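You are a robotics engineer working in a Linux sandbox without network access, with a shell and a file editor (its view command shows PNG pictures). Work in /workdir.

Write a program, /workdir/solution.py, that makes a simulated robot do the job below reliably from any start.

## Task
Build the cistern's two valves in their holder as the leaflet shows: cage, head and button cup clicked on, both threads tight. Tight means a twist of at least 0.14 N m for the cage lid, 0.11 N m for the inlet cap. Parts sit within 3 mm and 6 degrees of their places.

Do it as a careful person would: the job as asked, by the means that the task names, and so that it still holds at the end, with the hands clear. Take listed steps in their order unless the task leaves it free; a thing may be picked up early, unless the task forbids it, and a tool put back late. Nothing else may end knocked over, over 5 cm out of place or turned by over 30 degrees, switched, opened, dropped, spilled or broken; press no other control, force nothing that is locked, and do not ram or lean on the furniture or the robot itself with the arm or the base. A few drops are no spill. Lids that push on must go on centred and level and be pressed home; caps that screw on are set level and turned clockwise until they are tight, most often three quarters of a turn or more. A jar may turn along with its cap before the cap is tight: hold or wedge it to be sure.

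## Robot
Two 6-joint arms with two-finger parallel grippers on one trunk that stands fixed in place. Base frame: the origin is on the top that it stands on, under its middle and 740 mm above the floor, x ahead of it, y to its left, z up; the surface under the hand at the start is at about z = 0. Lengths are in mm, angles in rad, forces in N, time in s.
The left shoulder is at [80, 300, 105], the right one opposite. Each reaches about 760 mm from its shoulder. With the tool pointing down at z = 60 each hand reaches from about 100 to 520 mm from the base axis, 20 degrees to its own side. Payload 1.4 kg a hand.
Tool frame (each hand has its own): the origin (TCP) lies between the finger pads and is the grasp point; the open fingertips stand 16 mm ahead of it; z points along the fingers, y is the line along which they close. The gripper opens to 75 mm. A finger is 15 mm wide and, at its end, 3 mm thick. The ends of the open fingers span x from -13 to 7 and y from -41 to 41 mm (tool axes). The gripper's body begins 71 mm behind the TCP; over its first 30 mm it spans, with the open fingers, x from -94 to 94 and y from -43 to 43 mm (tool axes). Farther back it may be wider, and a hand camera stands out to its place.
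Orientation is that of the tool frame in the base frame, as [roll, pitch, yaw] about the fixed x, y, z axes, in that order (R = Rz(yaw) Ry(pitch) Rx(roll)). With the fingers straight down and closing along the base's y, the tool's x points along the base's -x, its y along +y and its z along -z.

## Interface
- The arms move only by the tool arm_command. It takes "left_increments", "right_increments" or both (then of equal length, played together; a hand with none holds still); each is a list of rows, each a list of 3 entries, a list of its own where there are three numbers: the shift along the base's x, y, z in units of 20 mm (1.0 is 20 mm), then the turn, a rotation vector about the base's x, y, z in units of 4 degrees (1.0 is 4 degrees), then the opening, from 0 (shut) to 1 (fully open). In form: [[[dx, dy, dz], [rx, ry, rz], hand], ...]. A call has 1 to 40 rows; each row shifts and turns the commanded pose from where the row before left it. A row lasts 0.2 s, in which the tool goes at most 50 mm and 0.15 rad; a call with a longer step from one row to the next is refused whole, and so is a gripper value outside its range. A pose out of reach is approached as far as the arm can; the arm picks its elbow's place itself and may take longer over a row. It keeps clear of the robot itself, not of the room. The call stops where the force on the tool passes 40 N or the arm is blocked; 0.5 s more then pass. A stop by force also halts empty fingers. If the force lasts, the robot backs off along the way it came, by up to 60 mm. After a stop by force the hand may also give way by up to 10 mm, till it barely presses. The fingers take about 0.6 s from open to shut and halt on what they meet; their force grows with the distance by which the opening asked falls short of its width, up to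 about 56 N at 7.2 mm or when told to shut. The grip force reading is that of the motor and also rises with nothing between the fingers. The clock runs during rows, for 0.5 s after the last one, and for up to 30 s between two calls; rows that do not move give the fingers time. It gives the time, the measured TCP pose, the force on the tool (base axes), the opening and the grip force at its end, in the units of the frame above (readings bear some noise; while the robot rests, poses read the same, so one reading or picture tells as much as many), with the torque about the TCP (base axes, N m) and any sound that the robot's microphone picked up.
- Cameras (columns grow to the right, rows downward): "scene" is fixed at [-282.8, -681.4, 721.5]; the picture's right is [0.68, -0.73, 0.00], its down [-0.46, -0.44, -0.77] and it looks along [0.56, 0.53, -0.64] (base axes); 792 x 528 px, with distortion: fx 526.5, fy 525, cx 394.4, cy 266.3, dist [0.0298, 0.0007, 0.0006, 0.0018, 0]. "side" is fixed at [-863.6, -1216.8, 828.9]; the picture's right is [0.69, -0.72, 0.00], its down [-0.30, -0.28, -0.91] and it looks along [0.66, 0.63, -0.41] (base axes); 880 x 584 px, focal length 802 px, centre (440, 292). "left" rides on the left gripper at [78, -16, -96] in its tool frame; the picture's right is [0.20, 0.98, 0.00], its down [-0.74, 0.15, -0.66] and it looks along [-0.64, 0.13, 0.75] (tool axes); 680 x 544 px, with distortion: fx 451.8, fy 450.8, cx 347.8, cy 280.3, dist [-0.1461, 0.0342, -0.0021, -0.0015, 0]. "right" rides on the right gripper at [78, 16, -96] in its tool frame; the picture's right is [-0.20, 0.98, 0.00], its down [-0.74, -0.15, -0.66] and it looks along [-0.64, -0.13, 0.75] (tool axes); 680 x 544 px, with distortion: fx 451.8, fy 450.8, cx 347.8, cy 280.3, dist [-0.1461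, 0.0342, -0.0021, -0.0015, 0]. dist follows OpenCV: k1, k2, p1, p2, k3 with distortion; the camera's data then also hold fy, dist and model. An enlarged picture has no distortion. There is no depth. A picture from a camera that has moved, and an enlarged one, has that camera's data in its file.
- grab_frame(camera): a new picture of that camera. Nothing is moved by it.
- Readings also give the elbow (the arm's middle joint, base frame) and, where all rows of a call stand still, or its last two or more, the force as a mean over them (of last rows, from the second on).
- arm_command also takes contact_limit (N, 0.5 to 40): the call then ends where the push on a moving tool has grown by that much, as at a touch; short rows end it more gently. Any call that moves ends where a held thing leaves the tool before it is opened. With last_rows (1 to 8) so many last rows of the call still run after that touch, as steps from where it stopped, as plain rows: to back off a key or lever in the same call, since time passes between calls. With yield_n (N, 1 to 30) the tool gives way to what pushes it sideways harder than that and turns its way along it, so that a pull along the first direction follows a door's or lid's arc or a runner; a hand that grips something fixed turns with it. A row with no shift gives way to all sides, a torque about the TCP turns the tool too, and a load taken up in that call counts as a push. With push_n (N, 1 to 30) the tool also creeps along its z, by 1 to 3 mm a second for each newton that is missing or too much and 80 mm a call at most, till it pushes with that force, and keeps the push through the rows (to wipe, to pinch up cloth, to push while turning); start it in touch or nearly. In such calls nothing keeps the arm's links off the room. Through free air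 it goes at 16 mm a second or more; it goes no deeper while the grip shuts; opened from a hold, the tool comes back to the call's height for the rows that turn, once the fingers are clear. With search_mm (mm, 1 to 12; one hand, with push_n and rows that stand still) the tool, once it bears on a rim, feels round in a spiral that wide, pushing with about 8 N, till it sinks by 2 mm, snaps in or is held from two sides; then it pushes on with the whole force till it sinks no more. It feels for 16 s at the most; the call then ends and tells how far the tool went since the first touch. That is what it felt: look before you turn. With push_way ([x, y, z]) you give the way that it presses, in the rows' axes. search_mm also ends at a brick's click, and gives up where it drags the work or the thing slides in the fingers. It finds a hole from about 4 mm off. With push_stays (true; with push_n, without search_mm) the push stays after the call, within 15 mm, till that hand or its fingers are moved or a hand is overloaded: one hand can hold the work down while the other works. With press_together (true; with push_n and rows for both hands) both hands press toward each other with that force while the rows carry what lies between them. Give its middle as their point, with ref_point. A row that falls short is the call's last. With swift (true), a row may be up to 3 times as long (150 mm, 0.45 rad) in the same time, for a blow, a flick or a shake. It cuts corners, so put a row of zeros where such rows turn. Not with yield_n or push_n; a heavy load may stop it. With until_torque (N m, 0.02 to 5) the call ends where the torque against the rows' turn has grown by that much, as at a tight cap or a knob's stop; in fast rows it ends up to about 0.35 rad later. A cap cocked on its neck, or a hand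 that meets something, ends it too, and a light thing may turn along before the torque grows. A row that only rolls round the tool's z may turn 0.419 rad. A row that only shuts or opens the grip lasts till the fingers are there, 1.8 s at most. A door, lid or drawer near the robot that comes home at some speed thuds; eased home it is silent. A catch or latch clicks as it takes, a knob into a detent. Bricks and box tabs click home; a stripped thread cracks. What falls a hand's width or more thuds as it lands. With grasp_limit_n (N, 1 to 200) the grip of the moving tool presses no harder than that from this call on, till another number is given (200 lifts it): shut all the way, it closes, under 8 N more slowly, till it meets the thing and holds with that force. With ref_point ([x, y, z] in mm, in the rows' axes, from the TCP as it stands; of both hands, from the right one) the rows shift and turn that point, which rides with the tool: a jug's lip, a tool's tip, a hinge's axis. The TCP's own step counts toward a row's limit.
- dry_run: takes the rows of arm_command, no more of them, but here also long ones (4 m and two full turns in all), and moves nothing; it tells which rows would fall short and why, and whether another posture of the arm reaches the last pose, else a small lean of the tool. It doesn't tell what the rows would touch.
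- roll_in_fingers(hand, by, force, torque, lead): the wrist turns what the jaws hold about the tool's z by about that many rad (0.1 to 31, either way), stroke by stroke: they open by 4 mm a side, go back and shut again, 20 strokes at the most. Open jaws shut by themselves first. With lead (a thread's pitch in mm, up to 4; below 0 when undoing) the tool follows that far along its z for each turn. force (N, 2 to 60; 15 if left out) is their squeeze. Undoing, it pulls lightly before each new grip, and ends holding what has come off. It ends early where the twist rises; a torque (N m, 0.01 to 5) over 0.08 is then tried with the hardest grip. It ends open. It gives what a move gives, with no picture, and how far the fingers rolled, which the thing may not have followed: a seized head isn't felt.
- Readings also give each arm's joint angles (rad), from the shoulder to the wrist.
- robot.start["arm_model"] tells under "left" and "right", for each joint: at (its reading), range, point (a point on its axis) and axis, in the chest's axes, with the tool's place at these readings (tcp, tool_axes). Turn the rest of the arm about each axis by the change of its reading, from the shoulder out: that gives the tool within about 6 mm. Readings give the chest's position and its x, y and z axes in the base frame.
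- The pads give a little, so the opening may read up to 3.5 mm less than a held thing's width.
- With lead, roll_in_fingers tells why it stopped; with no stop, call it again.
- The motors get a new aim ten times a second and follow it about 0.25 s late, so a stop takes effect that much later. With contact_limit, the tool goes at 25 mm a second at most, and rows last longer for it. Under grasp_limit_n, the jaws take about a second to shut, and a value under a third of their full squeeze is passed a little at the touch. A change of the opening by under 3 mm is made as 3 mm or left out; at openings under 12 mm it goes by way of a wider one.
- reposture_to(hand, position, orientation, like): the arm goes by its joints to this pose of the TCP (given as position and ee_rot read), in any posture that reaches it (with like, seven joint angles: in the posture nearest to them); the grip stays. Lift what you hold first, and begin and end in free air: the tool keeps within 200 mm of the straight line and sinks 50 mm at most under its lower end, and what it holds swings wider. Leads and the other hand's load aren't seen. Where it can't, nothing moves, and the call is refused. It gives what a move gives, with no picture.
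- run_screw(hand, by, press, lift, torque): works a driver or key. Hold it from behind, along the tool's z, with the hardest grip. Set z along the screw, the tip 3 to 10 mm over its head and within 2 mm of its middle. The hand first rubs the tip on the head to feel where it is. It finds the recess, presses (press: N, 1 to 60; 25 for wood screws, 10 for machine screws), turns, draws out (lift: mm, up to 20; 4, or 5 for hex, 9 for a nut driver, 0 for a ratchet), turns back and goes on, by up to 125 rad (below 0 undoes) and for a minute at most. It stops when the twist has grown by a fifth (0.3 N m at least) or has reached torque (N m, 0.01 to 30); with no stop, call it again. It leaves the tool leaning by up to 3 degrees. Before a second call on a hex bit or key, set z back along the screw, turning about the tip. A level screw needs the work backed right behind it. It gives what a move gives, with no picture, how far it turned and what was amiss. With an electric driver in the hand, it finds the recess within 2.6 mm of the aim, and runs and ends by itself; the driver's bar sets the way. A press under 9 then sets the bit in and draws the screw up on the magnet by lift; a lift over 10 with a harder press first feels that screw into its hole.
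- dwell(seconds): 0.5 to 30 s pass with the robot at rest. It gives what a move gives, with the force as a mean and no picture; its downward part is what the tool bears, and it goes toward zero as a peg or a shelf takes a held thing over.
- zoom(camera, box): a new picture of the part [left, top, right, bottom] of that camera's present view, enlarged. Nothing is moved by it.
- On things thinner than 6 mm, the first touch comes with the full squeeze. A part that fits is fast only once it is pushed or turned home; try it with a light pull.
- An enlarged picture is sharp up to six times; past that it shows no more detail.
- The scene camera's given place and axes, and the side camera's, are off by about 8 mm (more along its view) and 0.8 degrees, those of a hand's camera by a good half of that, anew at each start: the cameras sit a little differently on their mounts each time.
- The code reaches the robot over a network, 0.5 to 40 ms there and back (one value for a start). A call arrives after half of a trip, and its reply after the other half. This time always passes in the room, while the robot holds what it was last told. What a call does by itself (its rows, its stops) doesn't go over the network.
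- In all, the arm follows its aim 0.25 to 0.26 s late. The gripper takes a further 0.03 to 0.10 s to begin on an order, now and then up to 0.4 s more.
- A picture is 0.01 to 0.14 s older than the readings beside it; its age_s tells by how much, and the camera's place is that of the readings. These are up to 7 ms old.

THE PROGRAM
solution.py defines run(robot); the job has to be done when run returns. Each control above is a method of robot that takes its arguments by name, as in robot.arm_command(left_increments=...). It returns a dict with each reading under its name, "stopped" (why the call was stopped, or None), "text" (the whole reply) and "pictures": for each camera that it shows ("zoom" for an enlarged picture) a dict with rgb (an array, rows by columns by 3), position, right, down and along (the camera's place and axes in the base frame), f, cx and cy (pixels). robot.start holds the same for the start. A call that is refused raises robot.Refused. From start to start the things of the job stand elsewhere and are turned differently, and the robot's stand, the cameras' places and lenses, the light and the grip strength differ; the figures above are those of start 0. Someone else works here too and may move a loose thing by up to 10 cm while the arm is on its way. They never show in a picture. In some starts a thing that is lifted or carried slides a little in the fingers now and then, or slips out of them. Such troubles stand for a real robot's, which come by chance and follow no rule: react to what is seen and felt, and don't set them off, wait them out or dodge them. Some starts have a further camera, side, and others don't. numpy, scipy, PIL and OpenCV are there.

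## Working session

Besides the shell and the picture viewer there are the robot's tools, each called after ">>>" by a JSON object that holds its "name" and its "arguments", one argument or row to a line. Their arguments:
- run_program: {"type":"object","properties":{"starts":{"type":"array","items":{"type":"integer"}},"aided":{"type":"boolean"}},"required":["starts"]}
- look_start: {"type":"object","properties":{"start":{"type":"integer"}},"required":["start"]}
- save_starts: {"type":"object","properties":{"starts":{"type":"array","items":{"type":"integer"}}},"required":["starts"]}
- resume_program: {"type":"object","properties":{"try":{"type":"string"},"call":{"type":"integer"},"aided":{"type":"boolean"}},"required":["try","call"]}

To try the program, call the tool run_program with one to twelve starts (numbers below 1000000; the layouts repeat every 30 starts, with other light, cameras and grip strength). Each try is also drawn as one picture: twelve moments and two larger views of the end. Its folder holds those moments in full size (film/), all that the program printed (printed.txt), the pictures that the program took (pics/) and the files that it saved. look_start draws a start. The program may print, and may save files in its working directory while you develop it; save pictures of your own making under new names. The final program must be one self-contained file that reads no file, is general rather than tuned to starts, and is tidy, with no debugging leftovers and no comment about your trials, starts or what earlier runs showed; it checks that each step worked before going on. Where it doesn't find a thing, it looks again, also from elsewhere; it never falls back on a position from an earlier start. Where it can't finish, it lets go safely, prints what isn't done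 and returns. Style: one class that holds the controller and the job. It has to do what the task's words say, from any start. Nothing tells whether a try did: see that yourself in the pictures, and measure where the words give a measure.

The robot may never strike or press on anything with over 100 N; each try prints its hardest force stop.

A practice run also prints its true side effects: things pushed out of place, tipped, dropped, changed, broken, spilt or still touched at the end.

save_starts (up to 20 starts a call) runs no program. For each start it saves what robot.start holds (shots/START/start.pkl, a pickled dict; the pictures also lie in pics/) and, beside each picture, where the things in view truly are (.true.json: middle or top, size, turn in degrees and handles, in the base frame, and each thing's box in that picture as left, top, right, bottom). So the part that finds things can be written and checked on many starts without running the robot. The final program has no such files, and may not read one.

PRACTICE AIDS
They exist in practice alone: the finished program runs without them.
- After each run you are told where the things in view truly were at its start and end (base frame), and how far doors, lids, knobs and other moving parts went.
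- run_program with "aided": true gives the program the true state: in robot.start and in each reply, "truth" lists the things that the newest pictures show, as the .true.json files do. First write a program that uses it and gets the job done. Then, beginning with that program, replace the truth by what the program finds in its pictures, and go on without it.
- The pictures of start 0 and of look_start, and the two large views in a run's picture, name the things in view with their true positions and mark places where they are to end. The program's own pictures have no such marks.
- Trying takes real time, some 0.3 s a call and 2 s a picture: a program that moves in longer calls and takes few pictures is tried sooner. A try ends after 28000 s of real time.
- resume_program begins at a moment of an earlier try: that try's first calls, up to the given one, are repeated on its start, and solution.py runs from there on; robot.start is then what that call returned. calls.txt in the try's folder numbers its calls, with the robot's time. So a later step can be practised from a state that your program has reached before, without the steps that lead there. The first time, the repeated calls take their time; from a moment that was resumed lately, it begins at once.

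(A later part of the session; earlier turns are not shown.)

```bash
cd /workdir/src; cat 5_see.py | tail -n +291
```

```text
            astray = name in self.astray
            states = [state for state in rests(name)
                      if astray or state == 'upright' or state != 'upside down' and shape(name).height > 100]
            for state, level in product(states, (0, HOLDER_TOP, BLOCK_TOP) if astray else (0,)):
                for pose in self.proposals(view, name, match, state, level):
                    fit = self.fit_afresh(view, name, pose, self.doubt(view), may_lean(name, pose))
                    if not fit or quality(fit) < TRACKED:
                        continue
                    fit.state, fit.level, middle = state, level, apply(fit.pose, shape(name).middle)
                    strict = (name == 'holder' or shape(name).height > 100 and not astray
                              or shape(name).colour == 'chrome' and state != 'upright' and fit.free < .7
                              or any(d.name == name and norm((d.pose - fit.pose)[:3, 3]) < 30 for d in self.decoys))
                    if quality(fit) * min(1, .3 + fit.share) >= (SURE if strict else FOUND) and (fit.free > .25 or level):
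                        fits.append(fit)
                    elif not any(hint.name == name and norm(hint.spot - middle) < 50 for hint in self.hints):
                        self.hints.append(SimpleNamespace(name=name, spot=middle, worth=quality(fit)))
        taken = []
        for fit in sorted(fits, key=lambda f: -quality(f) - .001 * shape(f.name).height):
            hull = cv2.convexHull(np.float32(fit.uv))
            if fit.name in self.known or any(cv2.intersectConvexConvex(hull, other)[0] > .6 * cv2.contourArea(hull)
                                             for other in taken):
                continue
            taken.append(hull)
            self.known[fit.name] = thing = self.add_thing(fit.name, fit.pose, LOOSE)
            self.last_seen.pop(fit.name, None)
            self.hints = [hint for hint in self.hints if hint.name != fit.name]
            x, y, _ = apply(fit.pose, shape(fit.name).middle)
            rest = unspun(shift(x, y, fit.level) @ heading(fit.pose) @ rests(fit.name)[fit.state], fit.pose)
            if norm(change(rest, fit.pose)[:3]) < .16:
                thing.prior, thing.sigma = rest, LYING if abs(rest[2, 2]) < .99 else ON_PEG if fit.name in PEGS else STANDING
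            self.add_sighting(view, thing, fit)
        if taken:
            self.adjust(view)

    def seen_bare(self, points):
        """For points on the table: has a picture of the survey shown the bare table there?"""
        bare = np.zeros(len(points), bool)
        for glimpse in self.glimpses:
            self.place_view(glimpse)
            near = apply(inverse(glimpse.pose), points)
            bare |= pixels_at(glimpse.bare, project(glimpse, near), False) & (near[:, 2] > 30) & (norm(near) < 650)
        return bare

    def find_leaflet(self):
        """Places the leaflet behind the holder by the outline that its foot leaves on the bare table."""
        cells = np.mgrid[40:340:4, -400:400:4, 0:1].reshape(3, -1).T
        bare = self.seen_bare(apply(self.known['holder'].pose, cells)).reshape(75, 200)
        x, y, angle = np.mgrid[112:225:4, -108:109:6, -.21:.211:.03].reshape(3, -1)
        places, score = shift(x, y, 0) @ turn('z', angle), 0
        for inward, weight in ((-7, 1), (7, -2)):
            half = LEAFLET_WIDTH / 2 - inward
            foot = [(inward, y, 0) for y in np.linspace(-half, half, 22)]
            foot += [(x, side * half, 0) for x in (12, 22, 32, 42) for side in (-1, 1)]
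            i, j = np.moveaxis(np.rint((apply(places, foot)[..., :2] - (40, -400)) / 4).astype(int), -1, 0)
            score = score + weight * bare[np.clip(i, 0, 74), j].mean(1)
        likely = places[score > score.max() - .05]
        if score.max() > .5 and np.ptp(likely[:, 0, 3]) < 17 and np.ptp(likely[:, 1, 3]) < 25:
            self.leaflet = SimpleNamespace(place=shift(likely[:, :3, 3].mean(0)) @ turn('z', likely[:, 1, 0].mean()))

    def grip_frame(self):
        """The frame at the pads that IN_HAND refers to, in the tool's frame."""
        frame, axis = shift(pad_point(self.held.name)), unit(self.held.grip[:3, 2] * (1, 0, 1))
        frame[:3, :3] = np.c_[np.cross((0, 1, 0), axis), (0, 1, 0), axis]
        return frame

    def fit_in_hand(self, view, frame, squash):
        """Fits the held part. If that goes badly it may have slid in the fingers; the farther from where it was taken,
        the better the fit has to be for that to be believed."""
        held, pose = self.held, view.tool @ self.held.grip
        taken, mirrors = unspun(view.tool @ held.taken, pose), shape(held.name).colour == 'chrome'

        def fit_from(start):
            return fit_shape(view, held.name, start, frame, IN_HAND, self.obstacles(), squash=squash)

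        def merit(fit):
            slip = change(frame, unspun(fit.pose, taken) @ inverse(taken) @ frame)
            return quality(fit) - min(norm(slip * (15, 15, 15, 1, 1, 1)) * (.012 if mirrors else .006), .17)

        fit = fit_from(pose)
        if fit and merit(fit) >= FOUND:
            return fit
        a, x, z = np.mgrid[-1.5:1.51:.05, -9:9.1:3, -24:24.1:3].reshape(3, -1)
        starts = frame @ twist(np.c_[0 * a, a, 0 * a, x, 0 * a, z]) @ inverse(frame) @ pose
        score = rank_poses(view, held.name, starts, matching(view, held.name)) - .1 * abs(a)
        near = twist([(0, a, 0, x, 0, z) for a in (-.15, 0, .15) for x in (-4, 4) for z in (-7, 0, 7)])
        starts = [taken, *starts[np.argsort(-score)[:6]], *frame @ near @ inverse(frame) @ pose]
        slid = max(filter(None, map(fit_from, starts)), key=merit, default=None)
        if slid and merit(slid) > max(TRACKED - .03, merit(fit) + .06 if fit else 0):
            fit, held.grip = slid, inverse(view.tool) @ slid.pose
        return fit

    def fit_from_aside(self, view, pose, squash):
        """Fits the held part in the other hand's picture, which shows best if it has slid along its axis, and how its
        peg is turned."""
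        name = self.held.name

        def fit_from(start):
            return fit_shape(view, name, start, shift(start[:3, 3]), (.04, .04, .15, 3, 3, 3), self.obstacles(), 4, squash)

        fit = best_fit(fit_from, view, pose, (3.5,))
        if fit and quality(fit) < FOUND + .05:
            slid = best_fit(fit_from, view, pose, (), np.arange(-24.5, 25, 7))
            fit = slid if slid and quality(slid) > max(FOUND, quality(fit) + .12) else fit
        peg = np.vstack(rectangle(*[PEGS.get(name, 0)] * 2, 2, trim=-1))[:, :3]
        if fit and name in PEGS and hidden(view, apply(fit.pose, peg), self.obstacles()).mean() < .65:
            return best_spin(fit_from, fit)
        return fit

    def note_held(self, view, pose):
        """Notes the held part at a pose, with the play that it has in the fingers."""
        thing = self.add_thing(self.held.name, pose, (1, 1, 1, 100, 100, 100))
        carry = adjoint(inverse(pose @ shift(shape(thing.name).middle)) @ view.tool @ self.grip_frame())
        self.note(view, thing, inverse(view.pose) @ pose, np.zeros(6), carry * np.square(IN_HAND) @ carry.T)
        return thing

    def measure_held(self, watch=None):
        """Measures the held part in the fingers and against the things around it; the other hand's camera helps
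        where it watches that point."""
        held, other = self.held, other_hand(self.held.hand)
        view = self.observe(held.hand)
        frame = view.tool @ self.grip_frame()
        narrowed = min(1, (self.width(held.hand) + .5) / held.width) if held.name in SOFT else 1
        squash = view.tool @ np.diag([1, narrowed, 1, 1]) @ inverse(view.tool)

        view.fits[held.name] = fit = self.fit_in_hand(view, frame, squash)
        thing = self.note_held(view, view.tool @ held.grip)
        if fit and quality(fit) >= TRACKED:
            self.add_sighting(view, thing, fit)
        self.adjust(view)
        held.grip = inverse(view.tool) @ thing.pose
        if watch is not None and self.watching[other]:
            side = self.watch(other, watch)
            side.fits[held.name] = fit = self.fit_from_aside(side, thing.pose, squash)
            if fit and quality(fit) >= TRACKED:
                slid = (inverse(thing.pose) @ fit.pose)[2, 3]
                if abs(slid) > 5 or held.name in PEGS and abs(change(thing.pose, fit.pose)[:3] @ fit.pose[:3, 2]) > .12:
                    pose = unspun(thing.pose, fit.pose) @ shift(0, 0, slid * (abs(slid) > 5))
                    thing, held.taken = self.note_held(view, pose), inverse(view.tool) @ pose
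                self.add_sighting(side, thing, fit)
                self.adjust(side)
            self.play[held.hand] = view.shot.play
            self.place_view(view)
            held.grip = inverse(view.tool) @ thing.pose
        return thing

    # ------------------------------------------------------------ looking around

    def viewpoints_among(self, hand, q):
        """Those postures in which the camera looks down on the table, its poses there and the hand's lowest point."""
        inward = -np.sign(ARM_BASE[hand][1]) * q[:, 0]
        q = q[(joint_margin(q) > .13) & (inward > -1.9) & (inward < 1.3) & (abs(q[:, 1]) < 1.25) & (q[:, 2] > .65)]
        tools = true_pose(hand, q, self.errors[hand])
        cameras = tools @ inverse(self.mount[hand])
        low = apply(tools, [(0, 0, 15), (95, 0, -96), (-100, -50, -70), (-100, 50, -70)])[..., 2].min(1)
        keep = (low > 70) & (cameras[:, 2, 3] < 500) & (cameras[:, 2, 2] < -.25) & (cameras[:, 0, 3] > 30)
        return SimpleNamespace(q=q[keep], cameras=cameras[keep], low=low[keep])

    def viewpoints_for(self, hand, spot):
        """Viewpoints that have the spot well above the fingertips in the picture, and a few others."""
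        azimuth, dip, far, roll, x, y = self.rng.uniform((0, .1, 230, 0, -.3, .22), (7, 1.4, 560, 7, .3, .38), (30000, 6)).T
        cameras = (shift(spot) @ turn('z', azimuth) @ turn('y', np.pi / 2 + dip) @ shift(0, 0, -far) @ turn('z', roll)
                   @ turn('y', x) @ turn('x', -y))
        q = true_joints(hand, cameras @ self.mount[hand], self.errors[hand])
        return self.viewpoints_among(hand, np.r_[q, self.viewpoints[hand].q[:500]])

    def take_post(self, hand, q, cost, keep_off=(), on_the_way=(), suits=lambda q: True):
        """Goes to the posture of the lowest cost that suits and has room and a free path."""
        room, tried = self.room(hand, keep_off), 0
        order = np.argsort(cost)[:np.isfinite(cost).sum()]
        for first in range(0, len(order), 200):
            some = q[order[first:first + 200]]
            for goal in islice(filter(suits, some[self.gap(hand, some, np.full(len(some), 4), room) > 22]), 2):
                try:
                    return self.travel(hand, goal, 4, on_the_way)
                except Setback:
                    tried += 1
                    if tried > 4:
                        raise
        raise Setback('there is no free place to look from')

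    def suspect(self, spot, radius, weight):
        """Makes the table around a spot more worth a look, and all the rest of it a little."""
        self.unseen += weight * (.01 + np.exp(-(norm((CELLS - spot)[:, :2]) / radius) ** 2))

    def worth(self):
        """How much a look at each of the table's cells may bring."""
        weight = self.unseen * self.on_table(CELLS)
        if 'holder' not in self.known:
            return weight * (.2 + (abs(CELLS[:, 0] - 400) < 120) * (abs(CELLS[:, 1]) < 500))
        x, y, _ = apply(inverse(self.known['holder'].pose), CELLS).T
        weight *= .1 + (abs(y) < 470) * (x > -350) * (x < 190)
        taken = pack([s for thing in self.known.values() for s in solids_of(thing.name, thing.pose)] + STAND)
        weight *= sphere_gaps(CELLS, 0, taken, table=False) > 5
        return weight if self.leaflet else weight + .3 * (abs(x - 150) < 60) * (abs(y) < 300)

    def survey(self, needed, views):
        """Looks over the table, with a closer look at what seems to be a missing thing, until the needed ones are
        found. Meanwhile the hands stay higher than any part that is still missing."""
        for _ in range(views):
            missing, pools = self.missing(), self.viewpoints
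            if self.leaflet and not set(needed) & set(missing):
                return
            weight = self.worth()
            hint = max((h for h in self.hints if h.name in needed and h.worth), key=lambda h: h.worth, default=None)
            if hint and self.leaflet and len(missing) < 5:
                hint.worth = 0
                weight += 20 * np.exp(-(norm((CELLS - hint.spot)[:, :2]) / 60) ** 2)
                pools = {hand: self.viewpoints_for(hand, hint.spot) for hand in HANDS}
            height = max(shape(name).height for name in ['holder', *missing]) + 2
            cells = np.argsort(-weight * self.rng.uniform(.3, 1, len(weight)))[:700]
            costs = {hand: -self.gain(hand, pools[hand], height + 22, CELLS[cells], weight[cells]) for hand in HANDS}
            hand = min(HANDS, key=lambda h: np.sort(costs[h])[3] * (1 + self.rng.uniform(0, .2)))
            slab = [solid(shift(500, 0, 0), 370, 1000, 0, height)]
            above = self.gap(hand, self.posture(hand)[None], [self.width(hand)], pack(slab))[0] > 0
            self.take_post(hand, pools[hand].q, costs[hand], slab, slab * int(above))
            view = self.observe(hand)
            self.unseen *= 1 - coverage(view.pose[None], CELLS)[0] * np.where(hidden(view, CELLS, self.obstacles()), .2, .85)
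            if not self.leaflet:
                bare = cv2.blur(colour_map(view, 'table') * (abs(view.light) < .7), (5, 5)) > .7
                self.glimpses.append(SimpleNamespace(shot=view.shot, f=view.f, centre=view.centre, bare=bare & ~view.fingers))
                if 'holder' in self.known:
                    self.find_leaflet()

    def gain(self, hand, pool, height, cells, weight):
        """How much of the weighted cells a sample of the viewpoints above that height shows, for the way there."""
        gain = np.full(len(pool.q), -np.inf)
        some = self.rng.permutation(np.flatnonzero(pool.low > height))[:1500]
        shown = coverage(pool.cameras[some], cells)
        best = np.argsort(-shown @ weight)[:300]
        some, shown = some[best], shown[best]
        i, j = np.nonzero(shown)
        for thing in self.obstacles():
            if thing.name not in PARTS:
                back = inverse(thing.pose)
                shown[i, j] *= ~blocks_rays(thing.name, apply(back, cells[j]), apply(back, pool.cameras[some[i], :3, 3]), -8)
        gain[some] = shown @ weight / (1 + travel_distance(pool.q[some], self.posture(hand)) / 3000)
        return gain

    def make_way(self, hand, tools, spot, radius=25, square=False):
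        """Has the other hand wait clear of this one at those tool poses, where it sees a circle around the spot past
        this hand at the first of them, and from another side than this hand's camera. A square peg's spin
        shows only when it is seen across a corner."""
        idle, postures = other_hand(hand), true_joints(hand, np.array(tools), self.errors[hand])
        keep_off = [s for q in postures for s in self.arm_solids(hand, q)]
        pool = self.viewpoints_for(idle, spot)
        cameras = np.r_[pool.cameras, [self.tool(idle) @ inverse(self.mount[idle])]]
        x, y, z = apply(inverse(cameras), spot).T
        sight, far = unit(cameras[:, :3, 3] - spot), norm(cameras[:, :3, 3] - spot)
        cost = 20 * (np.maximum(abs(x / z) - .45, 0) + np.maximum(abs(y / z + .3) - .15, 0)) + 100 * (z < 0)
        cost += 8 * (sight[:, 2] - .45) ** 2 + np.maximum(abs(far - 320) - 70, 0) / 80
        cost += 1.5 * (sight @ unit(apply(tools[0] @ inverse(self.mount[hand]), (0, 0, 0)) - spot)) ** 2
        cost += np.maximum(norm(cameras[:, :2, 3] - ARM_BASE[idle][:2]) - 250, 0) / 200
        if square:
            cost += 20 * np.maximum(abs(unit(sight @ self.known['holder'].pose[:3, :2])).max(1) - .9, 0)
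        cost[:-1] += np.maximum(240 - pool.low, 0) / 100 + self.rng.uniform(0, self.boldness, len(pool.q))
        cost[:-1] += travel_distance(pool.q, self.posture(idle)) / 1500
        some = np.r_[np.argsort(cost[:-1])[:1500:2], -1]
        middles, table, _ = self.spheres(hand, postures, np.full(len(postures), self.width(hand)), self.load(hand))
        stacks = [np.c_[apply(self.known[name].pose, part_spheres(name)[:, :3]), part_spheres(name)[:, 3]]
                  for name in self.built if norm(self.known[name].pose[:2, 3] - spot[:2]) > 60]
        shade = behind_spheres(cameras[some, :3, 3], spot + circle(radius, 0)[::int(radius / 2) + 1, :3],
                               np.vstack([np.c_[middles[0], table[:, 3]][table[:, 4] + abs(table[:, 5]) > 1], *stacks]))
        cost += 8
        cost[some] += 8 * (shade.mean(1) - 1)

        def leaves_room(q):
            return sphere_gaps(middles, table[:, 3], pack(self.arm_solids(idle, q)), table=False).min() > 12

        if self.watching[idle] and leaves_room(self.posture(idle)) and cost[-1] < np.sort(cost)[10] + 1.3:
            return
        try:
            self.take_post(idle, pool.q, cost[:-1], keep_off, suits=leaves_room)
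        except Setback:             # if it cannot watch, it must at least be out of the way
            q = self.rng.uniform(JOINT_MIN + .15, JOINT_MAX - .15, (12000, 6))
            q = q[(forward(idle, q)[:, :3, 3] > (-100, -800, 200)).all(1)]
            return self.take_post(idle, q, travel_distance(q, self.posture(idle)), keep_off, suits=leaves_room)
        self.send(idle, [self.aim[idle]] * 2)
        self.watching[idle] = self.observe(idle).shot

    def watch(self, hand, spot=None):
        """Measures the known things in a new picture; a watching hand can enlarge a spot."""
        view = self.take_view(hand, spot)
        view.fits = self.follow(view)
        return view
```

```bash
cd /workdir/src; cat 6_plan.py
```

```text
    # ------------------------------------------------------------ choosing holds

    def place_of(self, name):
        """Where the part belongs, by what it goes on."""
        step = STEPS[name]
        return self.known[step.on].pose @ shift(0, step.y, step.seat)

    def is_on(self, name, pose):
        """Is a part at that pose already on its rod or neck, so that it can only go on from there? The soft seal may
        be cocked there, and sticks as soon as it meets the rod."""
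        step, off = STEPS[name], inverse(self.place_of(name)) @ pose
        aside, upright, depth = (10, .6, -3) if step.joint == 'tight' else (5, .992, 4)
        return (step.joint not in ('laid', 'peg') and norm(off[:2, 3]) < aside and off[2, 2] > upright
                and off[2, 3] < step.rise - depth)

    def strain(self, hand, tools, opening, room, wanted=True, force=0):
        """How awkward each of the wanted tool poses is: infinite where it is out of reach or touches something."""
        q = true_joints(hand, tools, self.errors[hand])
        margin = joint_margin(q)
        if force:
            margin = np.minimum(margin, joint_margin(q + bend(hand, q, (0, 0, -force))) + .05)
        cost, ok = np.full(margin.shape, np.inf), (margin > .06) & wanted
        if ok.any():
            gap = self.gap(hand, q[ok], np.broadcast_to(opening, ok.shape)[ok], room, weighted=True)
            cost[ok] = np.where(gap > .6, 4 * np.exp(-abs(gap) / 1.2) + 4 * np.exp(-margin[ok] / .15), np.inf)
            if force:
                cost[ok] += (np.maximum(stretch(hand, q[ok], force) - 110, 0) / 25) ** 2
            for shunned in self.shunned[hand]:
                cost[ok] += 5 * np.exp(-(travel_distance(q[ok], shunned) / 120) ** 2)
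        return cost

    def taking(self, hand, name, pose):
        """The cost of each hold on the part at that pose, and the opening to come with."""
        kinds, room = grasps(name), pack(self.scenery(name) + solids_of(name, pose))
        tools = pose @ kinds.tools
        wide, narrow = (np.minimum(kinds.width + extra, FULL_OPENING) for extra in (24, 13))
        level = (abs(tools[..., 2, 1]) < .55) | (kinds.width < THIN)
        first = self.strain(hand, tools, wide, room, level)
        second = self.strain(hand, tools, narrow, room, level & (first > 1.2)) + .8
        return np.minimum(first, second) + 4 * tools[..., 2, 1] ** 2, np.where(first < second, wide, narrow)

    def placing(self, hand, name, rest, tools, width):
        """The cost of each hold for setting the part on its place or down at a rest, and how far above that the
        fingers must let go of it."""
        step, place = STEPS[name], self.place_of(name) if rest is None else rest
        rise, joint = (step.rise, step.joint) if rest is None else (10, 'laid')
        room, tools = pack(self.scenery(name)), place @ tools
        opening = np.minimum(width + RELEASE, FULL_OPENING)
        level = (abs(tools[..., 2, 1]) < .55) | (width < THIN)
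        above = self.strain(hand, shift(0, 0, rise + ABOVE) @ tools, opening, room, level)
        cost, drops = np.full(above.shape, np.inf), np.zeros(above.shape)
        heights = {'laid': (0, 2.5, rise / 4), 'slid': (0, 3, *range(10, int(rise) - 25, 10))}.get(joint, (0,))
        force = {'tight': 25, 'click': 25, 'peg': 12}.get(joint, 0)
        if joint == 'tight' and not self.is_on(name, self.held_pose() if self.held else self.known[name].pose):
            heights, force = (rise - PERCH,), 0
        for drop in heights:
            extra = .4 + drop / 40 if drop > heights[0] else 0
            this = extra + self.strain(hand, shift(0, 0, drop) @ tools, opening, room,
                                       np.isfinite(above) & (cost > extra + .5), force)
            drops[this < cost], cost = drop, np.minimum(cost, this)
        if joint == 'thread':
            cost += 2 - clockwise_room(np.isfinite(cost)) / 4
        return cost + above + 4 * tools[..., 2, 1] ** 2, drops

    def way_out(self, hand, tool, opening, room):
        """The cost of the best short way from a tool pose to a clear one, and the poses at its bend and its end."""
        back, up = -tool[:3, 2], np.array([0, 0, 1])
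        lengths = np.array([5, 11, 19, 29, 41, 55, 75, 100, 130])[:, None]
        ways = [*unit(np.array([back, back + up, up, back * (1, 1, .2)]))[:, None] * lengths,
                back * np.minimum(lengths, 29) + up * np.maximum(lengths - 29, 0)]
        tools = shift(np.array(ways)) @ tool
        cost = np.maximum.accumulate(self.strain(hand, tools, opening, room), 1)[:, 5:].ravel()
        ends = tools[:, 5:].reshape(-1, 4, 4)
        gap = self.gap(hand, true_joints(hand, ends, self.errors[hand]), np.full(len(ends), opening), room)
        cost += np.maximum(14 - gap, 0) / 2.5 + np.add.outer((0, .1, .3, .3, 1), (0, .7, 1.4, 2.1)).ravel()
        way, length = divmod(cost.argmin(), 4)
        return cost.min(), tools[way, [3, 5 + length]]

    def free_rests(self, name, pose):
        """Poses at clear spots of the table where a part taken at that pose can be put down to be taken anew: between
        the arms or, if it lies far out, nearer to the arm and pointing the same way."""
        spots = np.mgrid[130:640:20, -600:601:20, 0:1].reshape(3, -1).T.astype(float)
        spots, room, balls = spots[self.on_table(spots)], pack(self.scenery(name)), part_spheres(name)[::3]
        base = min(ARM_BASE.values(), key=lambda base: norm(pose[:3, 3] - base))
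        far = norm(pose[:3, 3] - base) > 620
        wanted = .3 * np.array(base[:2]) + .7 * pose[:2, 3] if far else (330, 0)
        states = [np.eye(4)] * (name != 'inlet riser') + [rests(name)['lying']] * int(pose[2, 2] < .7)
        if name in TOPPLE and pose[2, 2] < -.9:
            states.append(resting(name, TOPPLE[name]))
        found = []
        for state in states:
            tilted = state[2, 2] < 1
            poses = (shift(spots)[:, None] @ turn('z', SPINS[::3] if tilted else [0]) @ state).reshape(-1, 4, 4)
            middles = apply(poses, balls[:, :3])
            middles[..., 2] = np.maximum(middles[..., 2], 12)
            gap = sphere_gaps(middles, balls[:, 3], room, 70, table=False).min(1)
            cost = np.where(gap > 22, (70 - gap) / 15, np.inf) + norm(poses[:, :2, 3] - wanted) / 150
            cost += 4 * far * norm(poses[:, :3, 2] - pose[:3, 2]) + self.rng.uniform(0, self.boldness, len(cost))
            for _ in range(14 if tilted else 8):
                if np.isfinite(cost.min()):
                    found.append(poses[cost.argmin()])
                    cost += 2 * np.exp(-(norm(poses[:, :3, 3] - found[-1][:3, 3]) / 110) ** 2)
                    cost += 2 * tilted * (norm(poses[:, :3, 2] - found[-1][:3, 2]) < .3)
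        return found

    def plan(self, name):
        """The hand and hold to take a part with, and the rest to take it to if no hold serves both where it is and
        where it belongs."""
        kinds, pose = grasps(name), self.known[name].pose
        on = self.is_on(name, pose)
        if on:
            self.known[name].pose = self.known[name].prior = pose = unspun(pose, self.place_of(name))
        first, openings = map(np.array, zip(*(self.taking(hand, name, pose) for hand in HANDS)))
        first += kinds.cost[:, None] + self.rng.uniform(0, .01 + self.boldness, first.shape)
        last = np.array([self.placing(hand, name, None, kinds.tools, kinds.width)[0] for hand in HANDS])
        if name in PEGS:            # its spin is not known exactly, so the next ones should serve too
            last = np.clip(np.maximum(np.roll(last, 1, -1), np.roll(last, -1, -1)), last, last + 3)
        turns = np.min([np.roll(last, k, -1) for k in range(0, 1 if on else len(SPINS), 6 if name in PEGS else 1)], 0)
        costs, stops = [first + turns], [None]
        if costs[0].min() > 5 and not on:
            stops += self.free_rests(name, pose)
            there = [np.array([self.taking(hand, name, rest)[0].min(1) for hand in HANDS]) for rest in stops[1:]]
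            onward = [(cost + kinds.cost + last.min(2)).min() for cost in there]
            for cost, direct in zip(there, onward):
                further = min((cost + kinds.cost + other).min() + beyond for other, beyond in zip(there, onward))
                costs.append(first + cost[..., None] + min(direct, further + 4, 30) + 2.5)
        costs, best = np.array(costs), None
        room, lifted = pack(self.scenery()), pack(self.scenery(name))
        for index in np.argsort(costs, axis=None)[:120]:
            stop, side, kind, spin = index = np.unravel_index(index, costs.shape)
            if not np.isfinite(costs[index]) or best and costs[index] > best.cost - .3:
                break
            hand, hold, opening = HANDS[side], kinds.tools[kind, spin], openings[side, kind, spin]
            cost, (bend_at, standoff) = self.way_out(hand, pose @ hold, opening, room)
            cost += self.strain(hand, shift(0, 0, [10, 20, 30]) @ pose @ hold, kinds.width[kind, 0], lifted).max()
            if costs[index] + cost / 2 < (best.cost if best else np.inf):
                if self.too_near_itself(hand, np.array([standoff, pose @ hold]), opening):
                    self.shunned[hand].append(true_joints(hand, pose @ hold, self.errors[hand]))
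                    continue
                best = SimpleNamespace(cost=costs[index] + cost / 2, hand=hand, hold=hold, opening=opening,
                                       width=kinds.width[kind, 0], standoff=standoff, rest=stops[stop],
                                       bend=inverse(pose) @ bend_at)
        if not best:
            self.forget(name, mistrust=True)
            raise Setback('no hand can take it')
        return best

    def plan_release(self, rest):
        """The held part's pose when it is let go, with its best spin, and the tool's way out from there."""
        held, name = self.held, self.held.name
        place = self.place_of(name) if rest is None else rest
        spins = SPINS[::6] if name in PEGS and rest is None else SPINS
        if rest is not None and rest[2, 2] < .7:
            spins = spins + np.arctan2(held.grip[1, 0], held.grip[1, 1])
        tools = turn('z', spins) @ inverse(held.grip)
        costs, drops = self.placing(held.hand, name, rest, tools, np.array(held.width))
        costs += travel_distance(true_joints(held.hand, place @ tools, self.errors[held.hand]), self.posture(held.hand)) / 1500
        room, opening, best = pack(self.scenery() + solids_of(name, place)), min(held.width + RELEASE, FULL_OPENING), None
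        for i in np.argsort(costs)[:min(6, np.isfinite(costs).sum())]:
            cost = min(self.way_out(held.hand, shift(0, 0, drops[i]) @ place @ tools[i], opening, room)[0], 20)
            if costs[i] + cost / 2 < (best[0] if best else np.inf):
                best = costs[i] + cost / 2, place @ turn('z', spins[i]), drops[i]
        if not best:
            raise Setback('it cannot be set down with this hold')
        return best[1:]
```

```bash
cd /workdir/src; cat 4_core.py; cat ../dev/harness.py ../dev/e_job.py ../dev/sm.sh
```

```text
class Setback(Exception):
    """Something went otherwise than planned; the step can be tried again."""


class Stop(Setback):
    """A move ended early."""


class ValveBuilder:
    """The controller and the job."""

    def __init__(self, robot):
        self.robot, self.reading = robot, dict(robot.start)
        self.rng = np.random.default_rng(0)
        self.aim = {hand: self.posture(hand) for hand in HANDS}         # the joint angles last asked for
        self.lead = {hand: np.zeros(6) for hand in HANDS}               # by how much they must pass those wanted
        self.opening = {hand: FULL_OPENING for hand in HANDS}
        self.errors = {hand: np.zeros(len(ARM_ERRORS)) for hand in HANDS}
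        self.play = {hand: np.zeros(6) for hand in HANDS}
        self.tables = {hand: [np.array(TABLE_HUE)] for hand in HANDS}   # the table's hue in each picture
        self.watching = {hand: None for hand in HANDS}                  # the shot of a hand that watches the holder
        self.shunned = {hand: [] for hand in HANDS}                     # postures near which a move has ended early
        self.held, self.boldness = None, 0                              # chance is mixed into choices after setbacks
        self.shots, self.things, self.sightings, self.glimpses = [], [], [], []
        self.known, self.last_seen, self.leaflet = {}, {}, None
        self.built, self.fastened = [], set()                           # parts on their places; those clicked or tight
        self.twists = {}                                                # what was felt while each cap was turned
        self.unseen, self.hints, self.decoys = np.ones(len(CELLS)), [], []          # where to search, and where not
        self.astray = set()                                             # parts that may lie any way up
        self.stated_mount, self.mount, self.viewpoints = {}, {}, {}
        for hand in HANDS:
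            view = make_view(robot.start['pictures'][hand], self.tables[hand][0])
            self.tables[hand] = [view.table]
            self.stated_mount[hand] = inverse(view.pose) @ self.read_pose(hand)
            self.mount[hand], _ = fit_fingers(view, self.stated_mount[hand], self.width(hand))
            self.viewpoints[hand] = self.viewpoints_among(hand, self.rng.uniform(JOINT_MIN, JOINT_MAX, (120000, 6)))

    # ------------------------------------------------------------ moving

    def call(self, control, **arguments):
        try:
            reply = getattr(self.robot, control)(**arguments)
        except self.robot.Refused as refusal:
            raise Setback(str(refusal)) from refusal
        self.reading.update(reply)
        if self.held and any(sound in reply['text'].partition('heard:')[2] for sound in ('snap', 'click')):
            self.fastened.add(self.held.name)
        return reply

    def read_pose(self, hand):
        return twist([*Rotation.from_euler('xyz', self.reading[hand + '_ee_rot']).as_rotvec(),
                      *self.reading[hand + '_position']])

    def posture(self, hand):
        return joints(hand, self.read_pose(hand))

    def width(self, hand):
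        return self.reading[hand + '_width']

    def load(self, hand):
        return self.held if self.held and self.held.hand == hand else None

    def tool(self, hand):
        """Where the tool truly is."""
        return changed(true_pose(hand, self.posture(hand), self.errors[hand]), self.play[hand])

    def held_pose(self):
        return self.tool(self.held.hand) @ self.held.grip

    def posture_for(self, hand, poses, slack=5):
        """The postures for tool poses, or the nearest ones if these are a little out of reach."""
        postures = true_joints(hand, changed(poses, -self.play[hand]), self.errors[hand])
        rows = postures.reshape(-1, 6)
        for i in np.flatnonzero(joint_margin(rows) < .012):
            rows[i], off = within_range(hand, rows[i])
            if off > slack:
                raise Setback('the place is out of reach')
        return rows.reshape(postures.shape)

    def send(self, hand, aims, pace=1., openings=None, hard=False, **options):
        """Takes the joints' aims through the given ones, in rows that are short enough. A hard press is built up in
        short calls, since a long one would count as blocked."""
        rows, batch, self.watching[hand] = [], 3 if hard else 40, None
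        aims = np.clip(aims, JOINT_MIN + .005, JOINT_MAX - .005)
        for aim, opening in zip(aims, [self.opening[hand]] * len(aims) if openings is None else openings):
            poses = forward(hand, np.linspace(self.aim[hand], aim, 11))
            steps = change(poses[:-1], poses[1:])
            count = int(10 * max(norm(steps[:, 3:]).max() / 36, norm(steps[:, :3]).max() / .13) / pace) + 1
            widths = opening + np.fix(np.linspace(self.opening[hand] - opening, 0, count + 1)[1:] / 10) * 10
            rows += increments(forward(hand, np.linspace(self.aim[hand], aim, count + 1)), widths)
            self.aim[hand], self.opening[hand] = aim, opening
        for i in range(0, len(rows), batch):
            reply = self.call('arm_command', **{hand + '_increments': rows[i:i + batch]}, **options)
            if reply['stopped'] or 'out of reach' in reply['text']:
                self.aim[hand], self.lead[hand] = self.posture(hand), np.zeros(6)
                self.shunned[hand] += [] if hard else [self.posture(hand)]
                with suppress(Setback):
                    self.call('reposture_to', hand=hand, position=reply[hand + '_position'],
                              orientation=reply[hand + '_ee_rot'], like=reply[hand + '_joint angles'])
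                raise Stop(reply['stopped'] or 'the arm cannot get there')

    def too_near_itself(self, hand, tools, opening):
        """Would the robot refuse those tool poses, with some room to spare, as too near its own body?"""
        base = min(ARM_BASE.values(), key=lambda base: norm(tools[-1][:3, 3] - base))
        inward = (base - tools[-1][:3, 3]) * (1, 1, 0)
        if norm(inward) > 260 and tools[-1][0, 3] > 220:
            return False
        q = true_joints(hand, shift(3 * unit(inward)) @ tools, self.errors[hand])
        poses = forward(hand, np.r_[np.linspace(self.aim[hand], q[0], 9), q[1:]])
        text = self.call('dry_run', **{hand + '_increments': increments(poses, opening)})['text']
        short = re.search(r"(\d+) \(row \d+: the arm would meet the robot's body", text)
        return bool(short) and int(short[1]) >= 8

    def glide(self, hand, *poses, pace=.4, slack=5):
        """Moves the tool through the poses in straight lines."""
        legs = []
        for start, end in zip([self.tool(hand), *poses], poses):
            way = change(start, end)
            count = int(max(norm(way[3:]) / 34, norm(way[:3]) / .12) / pace) + 1
            legs.append(changed(start, way * np.linspace(0, 1, count + 1)[1:, None]))
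        postures = self.posture_for(hand, np.concatenate(legs), slack)
        self.send(hand, postures + self.lead[hand] + FRICTION * np.tanh((postures - self.posture(hand)) / .004))

    def settle(self, hand, pose, within=1., point=(0, 0, 0)):
        """Corrects the aim until the tool, judged at that point of it, rests close enough to the pose. Gives how
        far off it remains."""
        goal = self.posture_for(hand, pose)
        for _ in range(5):
            off, short = change(self.tool(hand) @ shift(point), pose @ shift(point)), goal - self.posture(hand)
            if norm(off[3:] * (1, 1, .7)) < within and norm(off[:3]) < .015:
                break
            self.lead[hand] = np.clip(self.lead[hand] + .45 * short, -.035, .035)
            self.send(hand, [goal + self.lead[hand] + FRICTION * np.tanh(short / .004)])
        return norm(change(self.tool(hand) @ shift(point), pose @ shift(point))[3:])

    def press(self, hand, poses, force, point, pace=.3):
        """Takes the tool through the poses, its soft joints bent so that the point of it presses down. Tells whether
        the arm could give that force."""
        q = self.posture_for(hand, poses)
        aims, hard = q + self.lead[hand] + bend(hand, q, (0, 0, -force), point), stretch(hand, q[-1], force) > 95
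        if joint_margin(aims).min() < -.08:
            return False
        try:
            self.send(hand, aims, .45 if hard else pace, hard=hard)
        except Stop:
            if not hard:
                raise
            return False
        return True

    def set_opening(self, hand, opening, **options):
        self.opening[hand] = opening
        self.send(hand, [self.aim[hand]] * 2, **options)

    def spheres(self, hand, q, opening, load=None):
        """The middles of the spheres that cover an arm and its load, the table of them, and the arm's frames."""
        frames, own = true_links(hand, q, self.errors[hand]), hand_spheres(hand)
        if load:
            part = part_spheres(load.name)
            own = np.r_[own, np.c_[apply(load.grip, part[:, :3]), part[:, 3:]]]
        middles = [apply(frames[-1], own[:, :3] + np.multiply.outer(opening, own[:, 5:] * (0, 1, 0)))]
        middles += [apply(frame, arm[:, :3]) for frame, arm in zip(frames, ARM_SPHERES)]
        return np.concatenate(middles, -2), np.vstack([own, *ARM_SPHERES]), frames

    def gap(self, hand, q, opening, room, load=None, weighted=False):
        """The room that the arm has in each posture; if weighted, relative to what each of its parts needs."""
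        middles, table, (shoulder, _, _, wrist, _) = self.spheres(hand, q, opening, load)
        gaps = sphere_gaps(middles, table[:, 3], room)
        own = slice(len(table) - sum(map(len, ARM_SPHERES)))
        near = apply(inverse(shoulder), middles[:, own])
        near[..., 2] -= np.clip(near[..., 2], 0, UPPER_ARM)
        gaps[:, own] = np.minimum(gaps[:, own], norm(near) - table[own, 3] - 45)
        column = middles[:, own] - ARM_BASE[hand]
        column[..., 2] -= np.clip(column[..., 2], 0, 120)
        gaps[:, own] = np.minimum(gaps[:, own], norm(column) - table[own, 3] - 78)
        ahead = ((wrist[:, :2, 3] - ARM_BASE[hand][:2]) * np.c_[np.cos(q[:, 0]), np.sin(q[:, 0])]).sum(1)
        return np.minimum((gaps / table[:, 4] if weighted else gaps).min(1), ahead - 40)

    def arm_solids(self, hand, q):
        shoulder, elbow, pitch, _, tool = true_links(hand, q, self.errors[hand])
        return [solid(shoulder, 0, 0, 0, 345, 66), solid(elbow @ shift(-28, 0, 0), 28, 0, -70, 315, 68),
                solid(pitch @ shift(-25, 0, 0), 25, 0, 0, 135, 66), solid(tool, 80, 40, -180, -45, 30),
                solid(tool @ shift(-25, 0, 0), 30, 45, -45, 25, 15)]

    def scenery(self, skip=None):
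        """Everything that a hand must keep off, as solids, but for the other arm."""
        things = [*self.known.values(), *self.last_seen.values()]
        solids = STAND + [s for thing in things if thing.name != skip for s in solids_of(thing.name, thing.pose)]
        if 'holder' not in self.known:
            return solids + [solid(shift(670, 0, 0), 200, 1200, 0, 900)]
        holder = self.known['holder'].pose
        solids += [solid(holder @ shift(600, 0, 0), 200, 1500, 0, 900), solid(holder @ shift(0, 900, 0), 900, 200, 0, 320)]
        if self.leaflet:
            front = holder @ self.leaflet.place @ turn('y', LEAFLET_LEAN)
            return solids + [solid(front @ shift(70, 0, 0), 74, LEAFLET_WIDTH / 2 + 10, -80, LEAFLET_HEIGHT + 10)]
        return solids + [solid(holder @ shift(100, 0, 0) @ turn('y', LEAFLET_LEAN) @ shift(100, 0, 0), 100, 320, -80, 320)]

    def room(self, hand, extra=()):
        other = other_hand(hand)
        carried = solids_of(self.held.name, self.held_pose()) if self.load(other) else []
        return pack(self.scenery() + self.arm_solids(other, self.posture(other)) + carried + list(extra))

    def travel(self, hand, goal, opening=None, extra=()):
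        """Moves the arm to a posture on a path that keeps off everything known."""
        room, load = self.room(hand, extra), self.load(hand)
        start = np.r_[self.posture(hand), self.width(hand)]
        goal = np.r_[goal, start[6] if opening is None else opening]

        def gap(q):
            return self.gap(hand, q[:, :6], q[:, 6], room, load)

        if gap(goal[None])[0] < 0:
            raise Setback('the place to go to is taken')
        path = find_path(gap, start, goal, 20, self.rng) or find_path(gap, start, goal, 10, self.rng)
        if not path:
            raise Setback('there is no free path')
        path = np.repeat(path[1:], 2, 0)
        self.play[hand], self.lead[hand] = np.zeros(6), self.lead[hand] / 2
        self.send(hand, path[:, :6] + self.lead[hand], .8 if load else 1, None if opening is None else path[:, 6])

import pickle, time, os, sys, traceback
np.set_printoptions(precision=2, suppress=True, linewidth=220)
def fmt(x):
    if isinstance(x,SimpleNamespace) and hasattr(x,'hold'):
        return 'cost %.1f %s h%.0f t%.0f open %.0f rest %s'%(x.cost,x.hand,(x.hold@shift(1,0,10))[2,3],np.degrees(np.arctan2(-x.hold[2,0],-x.hold[2,2])),x.opening,None if x.rest is None else (x.rest[:2,3].round(),x.rest[:3,2].round(1)))
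    if isinstance(x,(float,np.floating)): return '%.2f'%x
    if isinstance(x,np.ndarray) and x.shape==(6,): return 'deg%s mm%s'%(np.degrees(x[:3]).round(1),x[3:].round(1))
    if isinstance(x,np.ndarray): return str(x.round(1))
    return str(x)
class Dev(ValveBuilder):
    def __init__(s,robot,state=None):
        s.n=0; s.log=[]; s.f=open('out.txt','w'); os.makedirs('v',exist_ok=True); s.t0=time.process_time(); s.pending=[]
        if state:
            s.fastened=set(); s.twists={}; s.shunned={h:[] for h in HANDS}; s.boldness=0; s.unseen=np.full(len(CELLS),.05); s.hints=[]; s.decoys=[]; s.astray=set()
            for f in state.split(): s.__dict__.update(pickle.load(open(f,'rb')))
            s.robot=SimpleNamespace(start={**robot.start,'pictures':s.pics0},**{k:getattr(robot,k) for k in('arm_command','grab_frame','zoom','dwell','dry_run','Refused','reposture_to')})
        else: super().__init__(robot); s.pics0={h:robot.start['pictures'][h] for h in HANDS}
    def checkpoint(s,tag):
        s.flush(); pickle.dump({k:v for k,v in s.__dict__.items() if k not in('robot','f','log','t0','pending','reading')}|{'reading':{k:v for k,v in s.reading.items() if k!='pictures'}},open('ck_%s.pkl'%tag.replace(' ','_'),'wb')); s.trace('CHECKPOINT',tag,'t%.0f c%.0f'%(s.reading['t'],time.process_time()-s.t0))
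        pickle.dump(s.log,open('log.pkl','wb'))
    def trace(s,*a): print(s.n,*map(fmt,a),file=s.f,flush=True)
    def call(s,control,**k):
        if control=='arm_command': s.flush()
        if len(s.log)>BUDGET: raise KeyError('budget')
        r=super().call(control,**k); s.n+=1
        s.log.append(dict(n=s.n,control=control,args=k,aim={h:s.aim[h].copy() for h in HANDS},lead={h:s.lead[h].copy() for h in HANDS},where=[f.name for f in traceback.extract_stack()[-6:-1]],r={a:b for a,b in r.items() if a not in('pictures','truth')}))
        extra=[l for l in r['text'].split('\n') if not l.startswith(('stops so far','t:','left_','right_','chest','right joints','left joints'))]
        if control=='dry_run' and 'short' in r['text']: s.trace('DRY',re.sub(r'row \d+, [\d, ]+ ','',r['text'])[:110])
        if control=='arm_command' and extra: s.trace('TEXT',' | '.join(extra)[:300])
        return r
    def take_view(s,hand,around=None):
        s.dump(); v=super().take_view(hand,around); v.n=s.n; v.tag=hand[0]+('z' if around is not None else ''); s.pending.append(v); return v
    def flush(s):
        for v in s.pending:
            im=np.uint8(np.clip(v.image,0,255)); txt=[]
            for n,f in getattr(v,'fits',{}).items():
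                if not f: continue
                q=quality(f); col=(255,0,255) if q>=TRACKED else (255,255,0)
                for x,y in f.uv[::2]: cv2.circle(im,(int(x*16),int(y*16)),10,col,-1,cv2.LINE_AA,4)
                cv2.putText(im,'%s %.2f'%(n.split()[-1],q),tuple(np.int32(f.uv.mean(0))),0,.6,col,2); txt.append('%s %.2f'%(n,q))
            cv2.imwrite('v/%04d%s.jpg'%(v.n,v.tag),im[:,:,::-1],[1,85])
        s.pending=[]
    def dump(s):
        os.makedirs('st',exist_ok=True); pickle.dump({k:v for k,v in s.__dict__.items() if k not in('robot','f','log','t0','pending','reading','viewpoints','glimpses','pics0')}|{'reading':{k:v for k,v in s.reading.items() if k!='pictures'}},open('st/%d.pkl'%s.n,'wb'))
    def measure_held(s,watch=None):
        g=s.held.grip; t=super().measure_held(watch); n=s.held.name
        qs=['%s %.2f'%(v.tag,quality(v.fits[n]) if v.fits.get(n) else -1) for v in s.pending[-2:]]
        d=change(g,s.held.grip); o=change(np.eye(4),inverse(s.place_of(n))@t.pose@turn('z',-np.arctan2(*(inverse(s.place_of(n))@t.pose)[[1,0],0])))
        s.trace(' held',*qs,'dg %.1fd %.1f'%(np.degrees(norm(d[:3])),norm(d[3:])),'off %.1fd %.1f %.1f %.1f'%(np.degrees(norm(o[:2])),*o[3:]) if watch is not None else '')
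        return t
    def forget(s,name,mistrust=False): s.trace("forget",name,mistrust); super().forget(name,mistrust)
    def look_round(s): super().look_round(); s.report(); s.checkpoint('survey')
    def build_in(s,name):
        if name not in s.built: super().build_in(name); s.checkpoint(name)
    def report(s):
        s.trace('known','; '.join('%s %d %.2f %s'%(n.split()[-1],t.hits,t.quality,apply(t.pose,shape(n).middle).round().astype(int)) for n,t in s.known.items()),'MISSING',s.missing(),'leaflet',s.leaflet and (s.leaflet.place[:2,3],np.degrees(s.leaflet.place[1,0]).round()))
def guarded(b,f):
    try: f()
    except Exception as e: b.trace(repr(e) if isinstance(e,Setback) else traceback.format_exc()[-700:]); print(repr(e)[:100])
    b.flush(); pickle.dump(b.log,open('log.pkl','wb'))
BUDGET=1700
def run(robot):
    b=Dev(robot); guarded(b,lambda:(b.look_round(),b.build()))
#!/bin/bash
# sm.sh RUN: short summary of all starts of a run
for d in /workdir/runs/$1*; do echo "== $(basename $d): $(grep CHECKPOINT $d/out.txt | grep -v thread | awk '{printf "%s:%s ", $1, $(NF-2)}')"; grep -E "SETBACK|Error|Setback|TEXT|NOT DONE" $d/out.txt | grep -v "heard: snap" | cut -c1-${2:-150} | head -${3:-12}; grep -o "MISSING.*leaflet" $d/out.txt | grep -v '\[\]'; done
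```

```bash
cd /workdir/src; grep -n "SETBACKS" *.py | head -3; grep -n "def fit_fingers" -A32 *.py | cut -d- -f3- | tail -34; for f in 1_base.py 2_shapes.py 3_more.py; do awk 'length>120 {print FILENAME":"FNR": "$0}' $f; done; head -60 1_base.py
```

```text
1_base.py:128:SETBACKS = 9                                        # a step is given up after more than these
7_act.py:452:        for _ in range(2 * SETBACKS + 8):
7_act.py:453:            if name in self.built or setbacks > SETBACKS:
2_shapes.py:258:def fit_fingers(view, tool, opening):
    """Corrects the tool's pose in the camera's frame from the fingers' silhouettes; also gives their match."""
    edges = np.vstack([line(a, b) for finger in finger_corners(opening)
                       for a, b in [*zip(finger[:-1].reshape(-1, 3), finger[1:].reshape(-1, 3)),
                                    *zip(finger[0], np.roll(finger[0], 1, 0))]])
    dark = colour_map(view, 'chrome')

    def silhouette(pose):
        points = apply(pose, edges[:, :3])
        uv, across, slope = edge_slopes(view, points, np.cross(edges[:, 3:] @ pose[:3, :3].T, points))
        mask = finger_mask(view, pose, opening)
        out = pixels_at(mask, uv - 2 * across, 1) - pixels_at(mask, uv + 2 * across, 1).astype(float)
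        keep = (out != 0) & (uv[:, 1] < BODY_ROW)
        return points[keep], uv[keep], (across * out[:, None])[keep], (slope * out[:, None])[keep]

    def refine(pose):
        for reach in (12, 9, 6, 4, 3, 2, 2):
            points, uv, across, slope = silhouette(pose)
            offset, strength = find_edges(view, uv, across, reach)
            weight = np.minimum(strength / 10, 1) / (1 + (offset / (.3 * reach)) ** 2)
            jacobian, prior = np.c_[np.cross(points, slope), slope], np.array([3e5] * 3 + [1.] * 3)
            away = change(np.eye(4), pose @ inverse(tool))
            pose = twist(np.linalg.solve(jacobian.T * weight @ jacobian + np.diag(prior),
                                         jacobian.T * weight @ offset - prior * away)) @ pose
        return pose, np.mean((abs(offset) < .7) & (strength > 3))

    def align(pose):
        points, uv, across, _ = (a[::3] for a in silhouette(pose))
        moves = np.mgrid[-12:12.1:.6, -12:12.1:.6].reshape(2, -1).T
        moved = uv + moves[:, None] * view.f / points[:, 2:]
        score = (pixels_at(dark, moved - 4 * across, 0) - pixels_at(dark, moved + 4 * across, 0)).mean(1)
        return shift(*moves[score.argmax()], 0) @ pose

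1_base.py:302:     load = np.stack([zero, elbow + 8.25 * np.sin(upper), elbow, wrist, .57 * np.cos(pitch) * np.sin(q[..., 4]), zero], -1)
2_shapes.py:176:     tone[..., 0] += .11 * np.minimum(tone[..., 2], 0) ** 2 - .03 * np.minimum(tone[..., 2], 0)   # shade takes the table's tint
2_shapes.py:351:         e = e + np.linalg.solve(carry.T @ information @ carry / r + np.diag(stiffness), carry.T @ pull / r - stiffness * e)
2_shapes.py:359:                            filled=filled.sum() / max(1, len(filled)), spilled=outer[rim].mean(), support=(sharp - .5).sum(),
3_more.py:92:     return ring + [solid(pose, 0, 0, max(bottom, hollow), top, radius) for bottom, top, radius in drums(name) if top > hollow]
3_more.py:190:     return np.array((2.5, 0, 12.3) if name in GASKETS else (-1, 0, 7) if name in PEGS else (-2, 0, 4) if tall else (1, 0, 10))
3_more.py:198:     holds = [(height, tilt, name in GASKETS, .3 * rank) for rank, height in enumerate(STEPS[name].holds) for tilt in tilts]
"""Builds the cistern's inlet valve and flush valve in their holder.

The hand cameras fit shape models to everything on the table. The same sightings calibrate the arms, whose
readings are a few degrees off. Each part is then picked up, measured in the fingers, set on its place and
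checked, in the leaflet's order. Lengths are in mm, angles in rad and poses are 4 x 4 matrices.
"""
import re
from contextlib import suppress
from functools import lru_cache
from itertools import islice, product
from types import SimpleNamespace
from typing import NamedTuple

import cv2
import numpy as np
from scipy import sparse
from scipy.sparse.linalg import spsolve
from scipy.spatial.transform import Rotation

cv2.setNumThreads(1)

# ---------------------------------------------------------------- the robot

HANDS = ('left', 'right')
ARM_BASE = {'left': (60, 300, 0), 'right': (60, -300, 0)}
UPPER_ARM, FOREARM, ELBOW_BEND, WRIST, HAND_LENGTH, TCP_OFFSET = 264, 252.24, .2402, 74, 166.3, 44
JOINT_MIN = np.array([-2.58, -1.535, .3, -1.535, -1.535, -2.059])
JOINT_MAX = np.array([2.58, 2.059, 3.054, 1.535, 1.535, 2.059])
# Expected size of an arm's errors: joint offsets, tilt and shift of its base and of its tool, sag of 4 joints.
ARM_ERRORS = np.array([.025] * 6 + [.02, .02, 5, 5, 5] + [.006, .006, 2, 2, 2] + [.001, .001, .006, .006])
PLAY = np.array([.003] * 3 + [.6] * 3)      # what remains of the tool's pose error once these are known
STIFFNESS = np.array([80, 80, 80, 10, 10, 10])   # of the joints, N m / rad
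FRICTION = np.array([.002, .003, .0035, .003, .003, .0035])     # how far a moving joint trails its aim
FULL_OPENING = 75
# Cross sections of a finger: z, front x, back x, and the inner and outer y beyond half the opening.
FINGER = np.array([[14.35, 4.94, -5.77, 0, 2.92], [.85, 4.98, -18.2, .04, 5.25], [-13.4, 5.33, -31, .9, 7.7],
                   [-50.5, 5.13, -66.8, 3.55, 23.45], [-57.3, 3.8, -95, 3.24, 24.45]])
BODY_ROW = 470                              # below this row a hand camera sees its own gripper

# ---------------------------------------------------------------- the things


def sleeve(inner, outer, height, chamfer, lead=1.5):
    """The half cross section of a ring that is alike at both ends."""
    foot = [(inner, lead), (inner + lead, 0), (outer - chamfer, 0), (outer, chamfer)]
    return foot + [(r, height - z) for r, z in foot[::-1]]


# Round parts: colour and half cross section (radius, height), standing the way they are built in.
PARTS = {
    'large gasket': ('black', sleeve(21, 28, 11, 1.2)),
    'small gasket': ('black', sleeve(12, 20, 10, 1.2)),
    'inlet riser': ('grey', [(0, 22), (10, 22), (11.5, 23.5), (11.5, 32), (19.6, 32), (19.6, 37.1), (13.1, 37.1),
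                             (13.1, 87.1), (10.5, 87.1), (10.5, 190), (8.5, 192), (0, 192)]),
    'valve seat': ('white', [(0, 22), (18.9, 22), (20.4, 23.5), (20.4, 33.3), (28, 33.3), (28, 40.6), (23.4, 40.6),
                             (23.4, 49.6), (22, 51), (5.1, 51), (5.1, 150.8), (2.9, 153), (0, 153)]),
    'height ring': ('red', [(12.2, 0), (16.9, 0), (16.9, 14), (12.2, 14), (10.9, 12.7), (10.9, 1.3)]),
    'flush seal': ('red', [(5.6, 1.1), (6.7, 0), (21, 0), (21, 3.8), (9.3, 3.8), (9.3, 16), (6.4, 16), (5.6, 15.2)]),
    'lift tube': ('grey', [(5.5, 1.3), (6.8, 0), (17, 0), (17, 3.6), (11, 3.6), (11, 84.7), (9.7, 86), (6.3, 86),
                           (5.5, 85.2)]),
```

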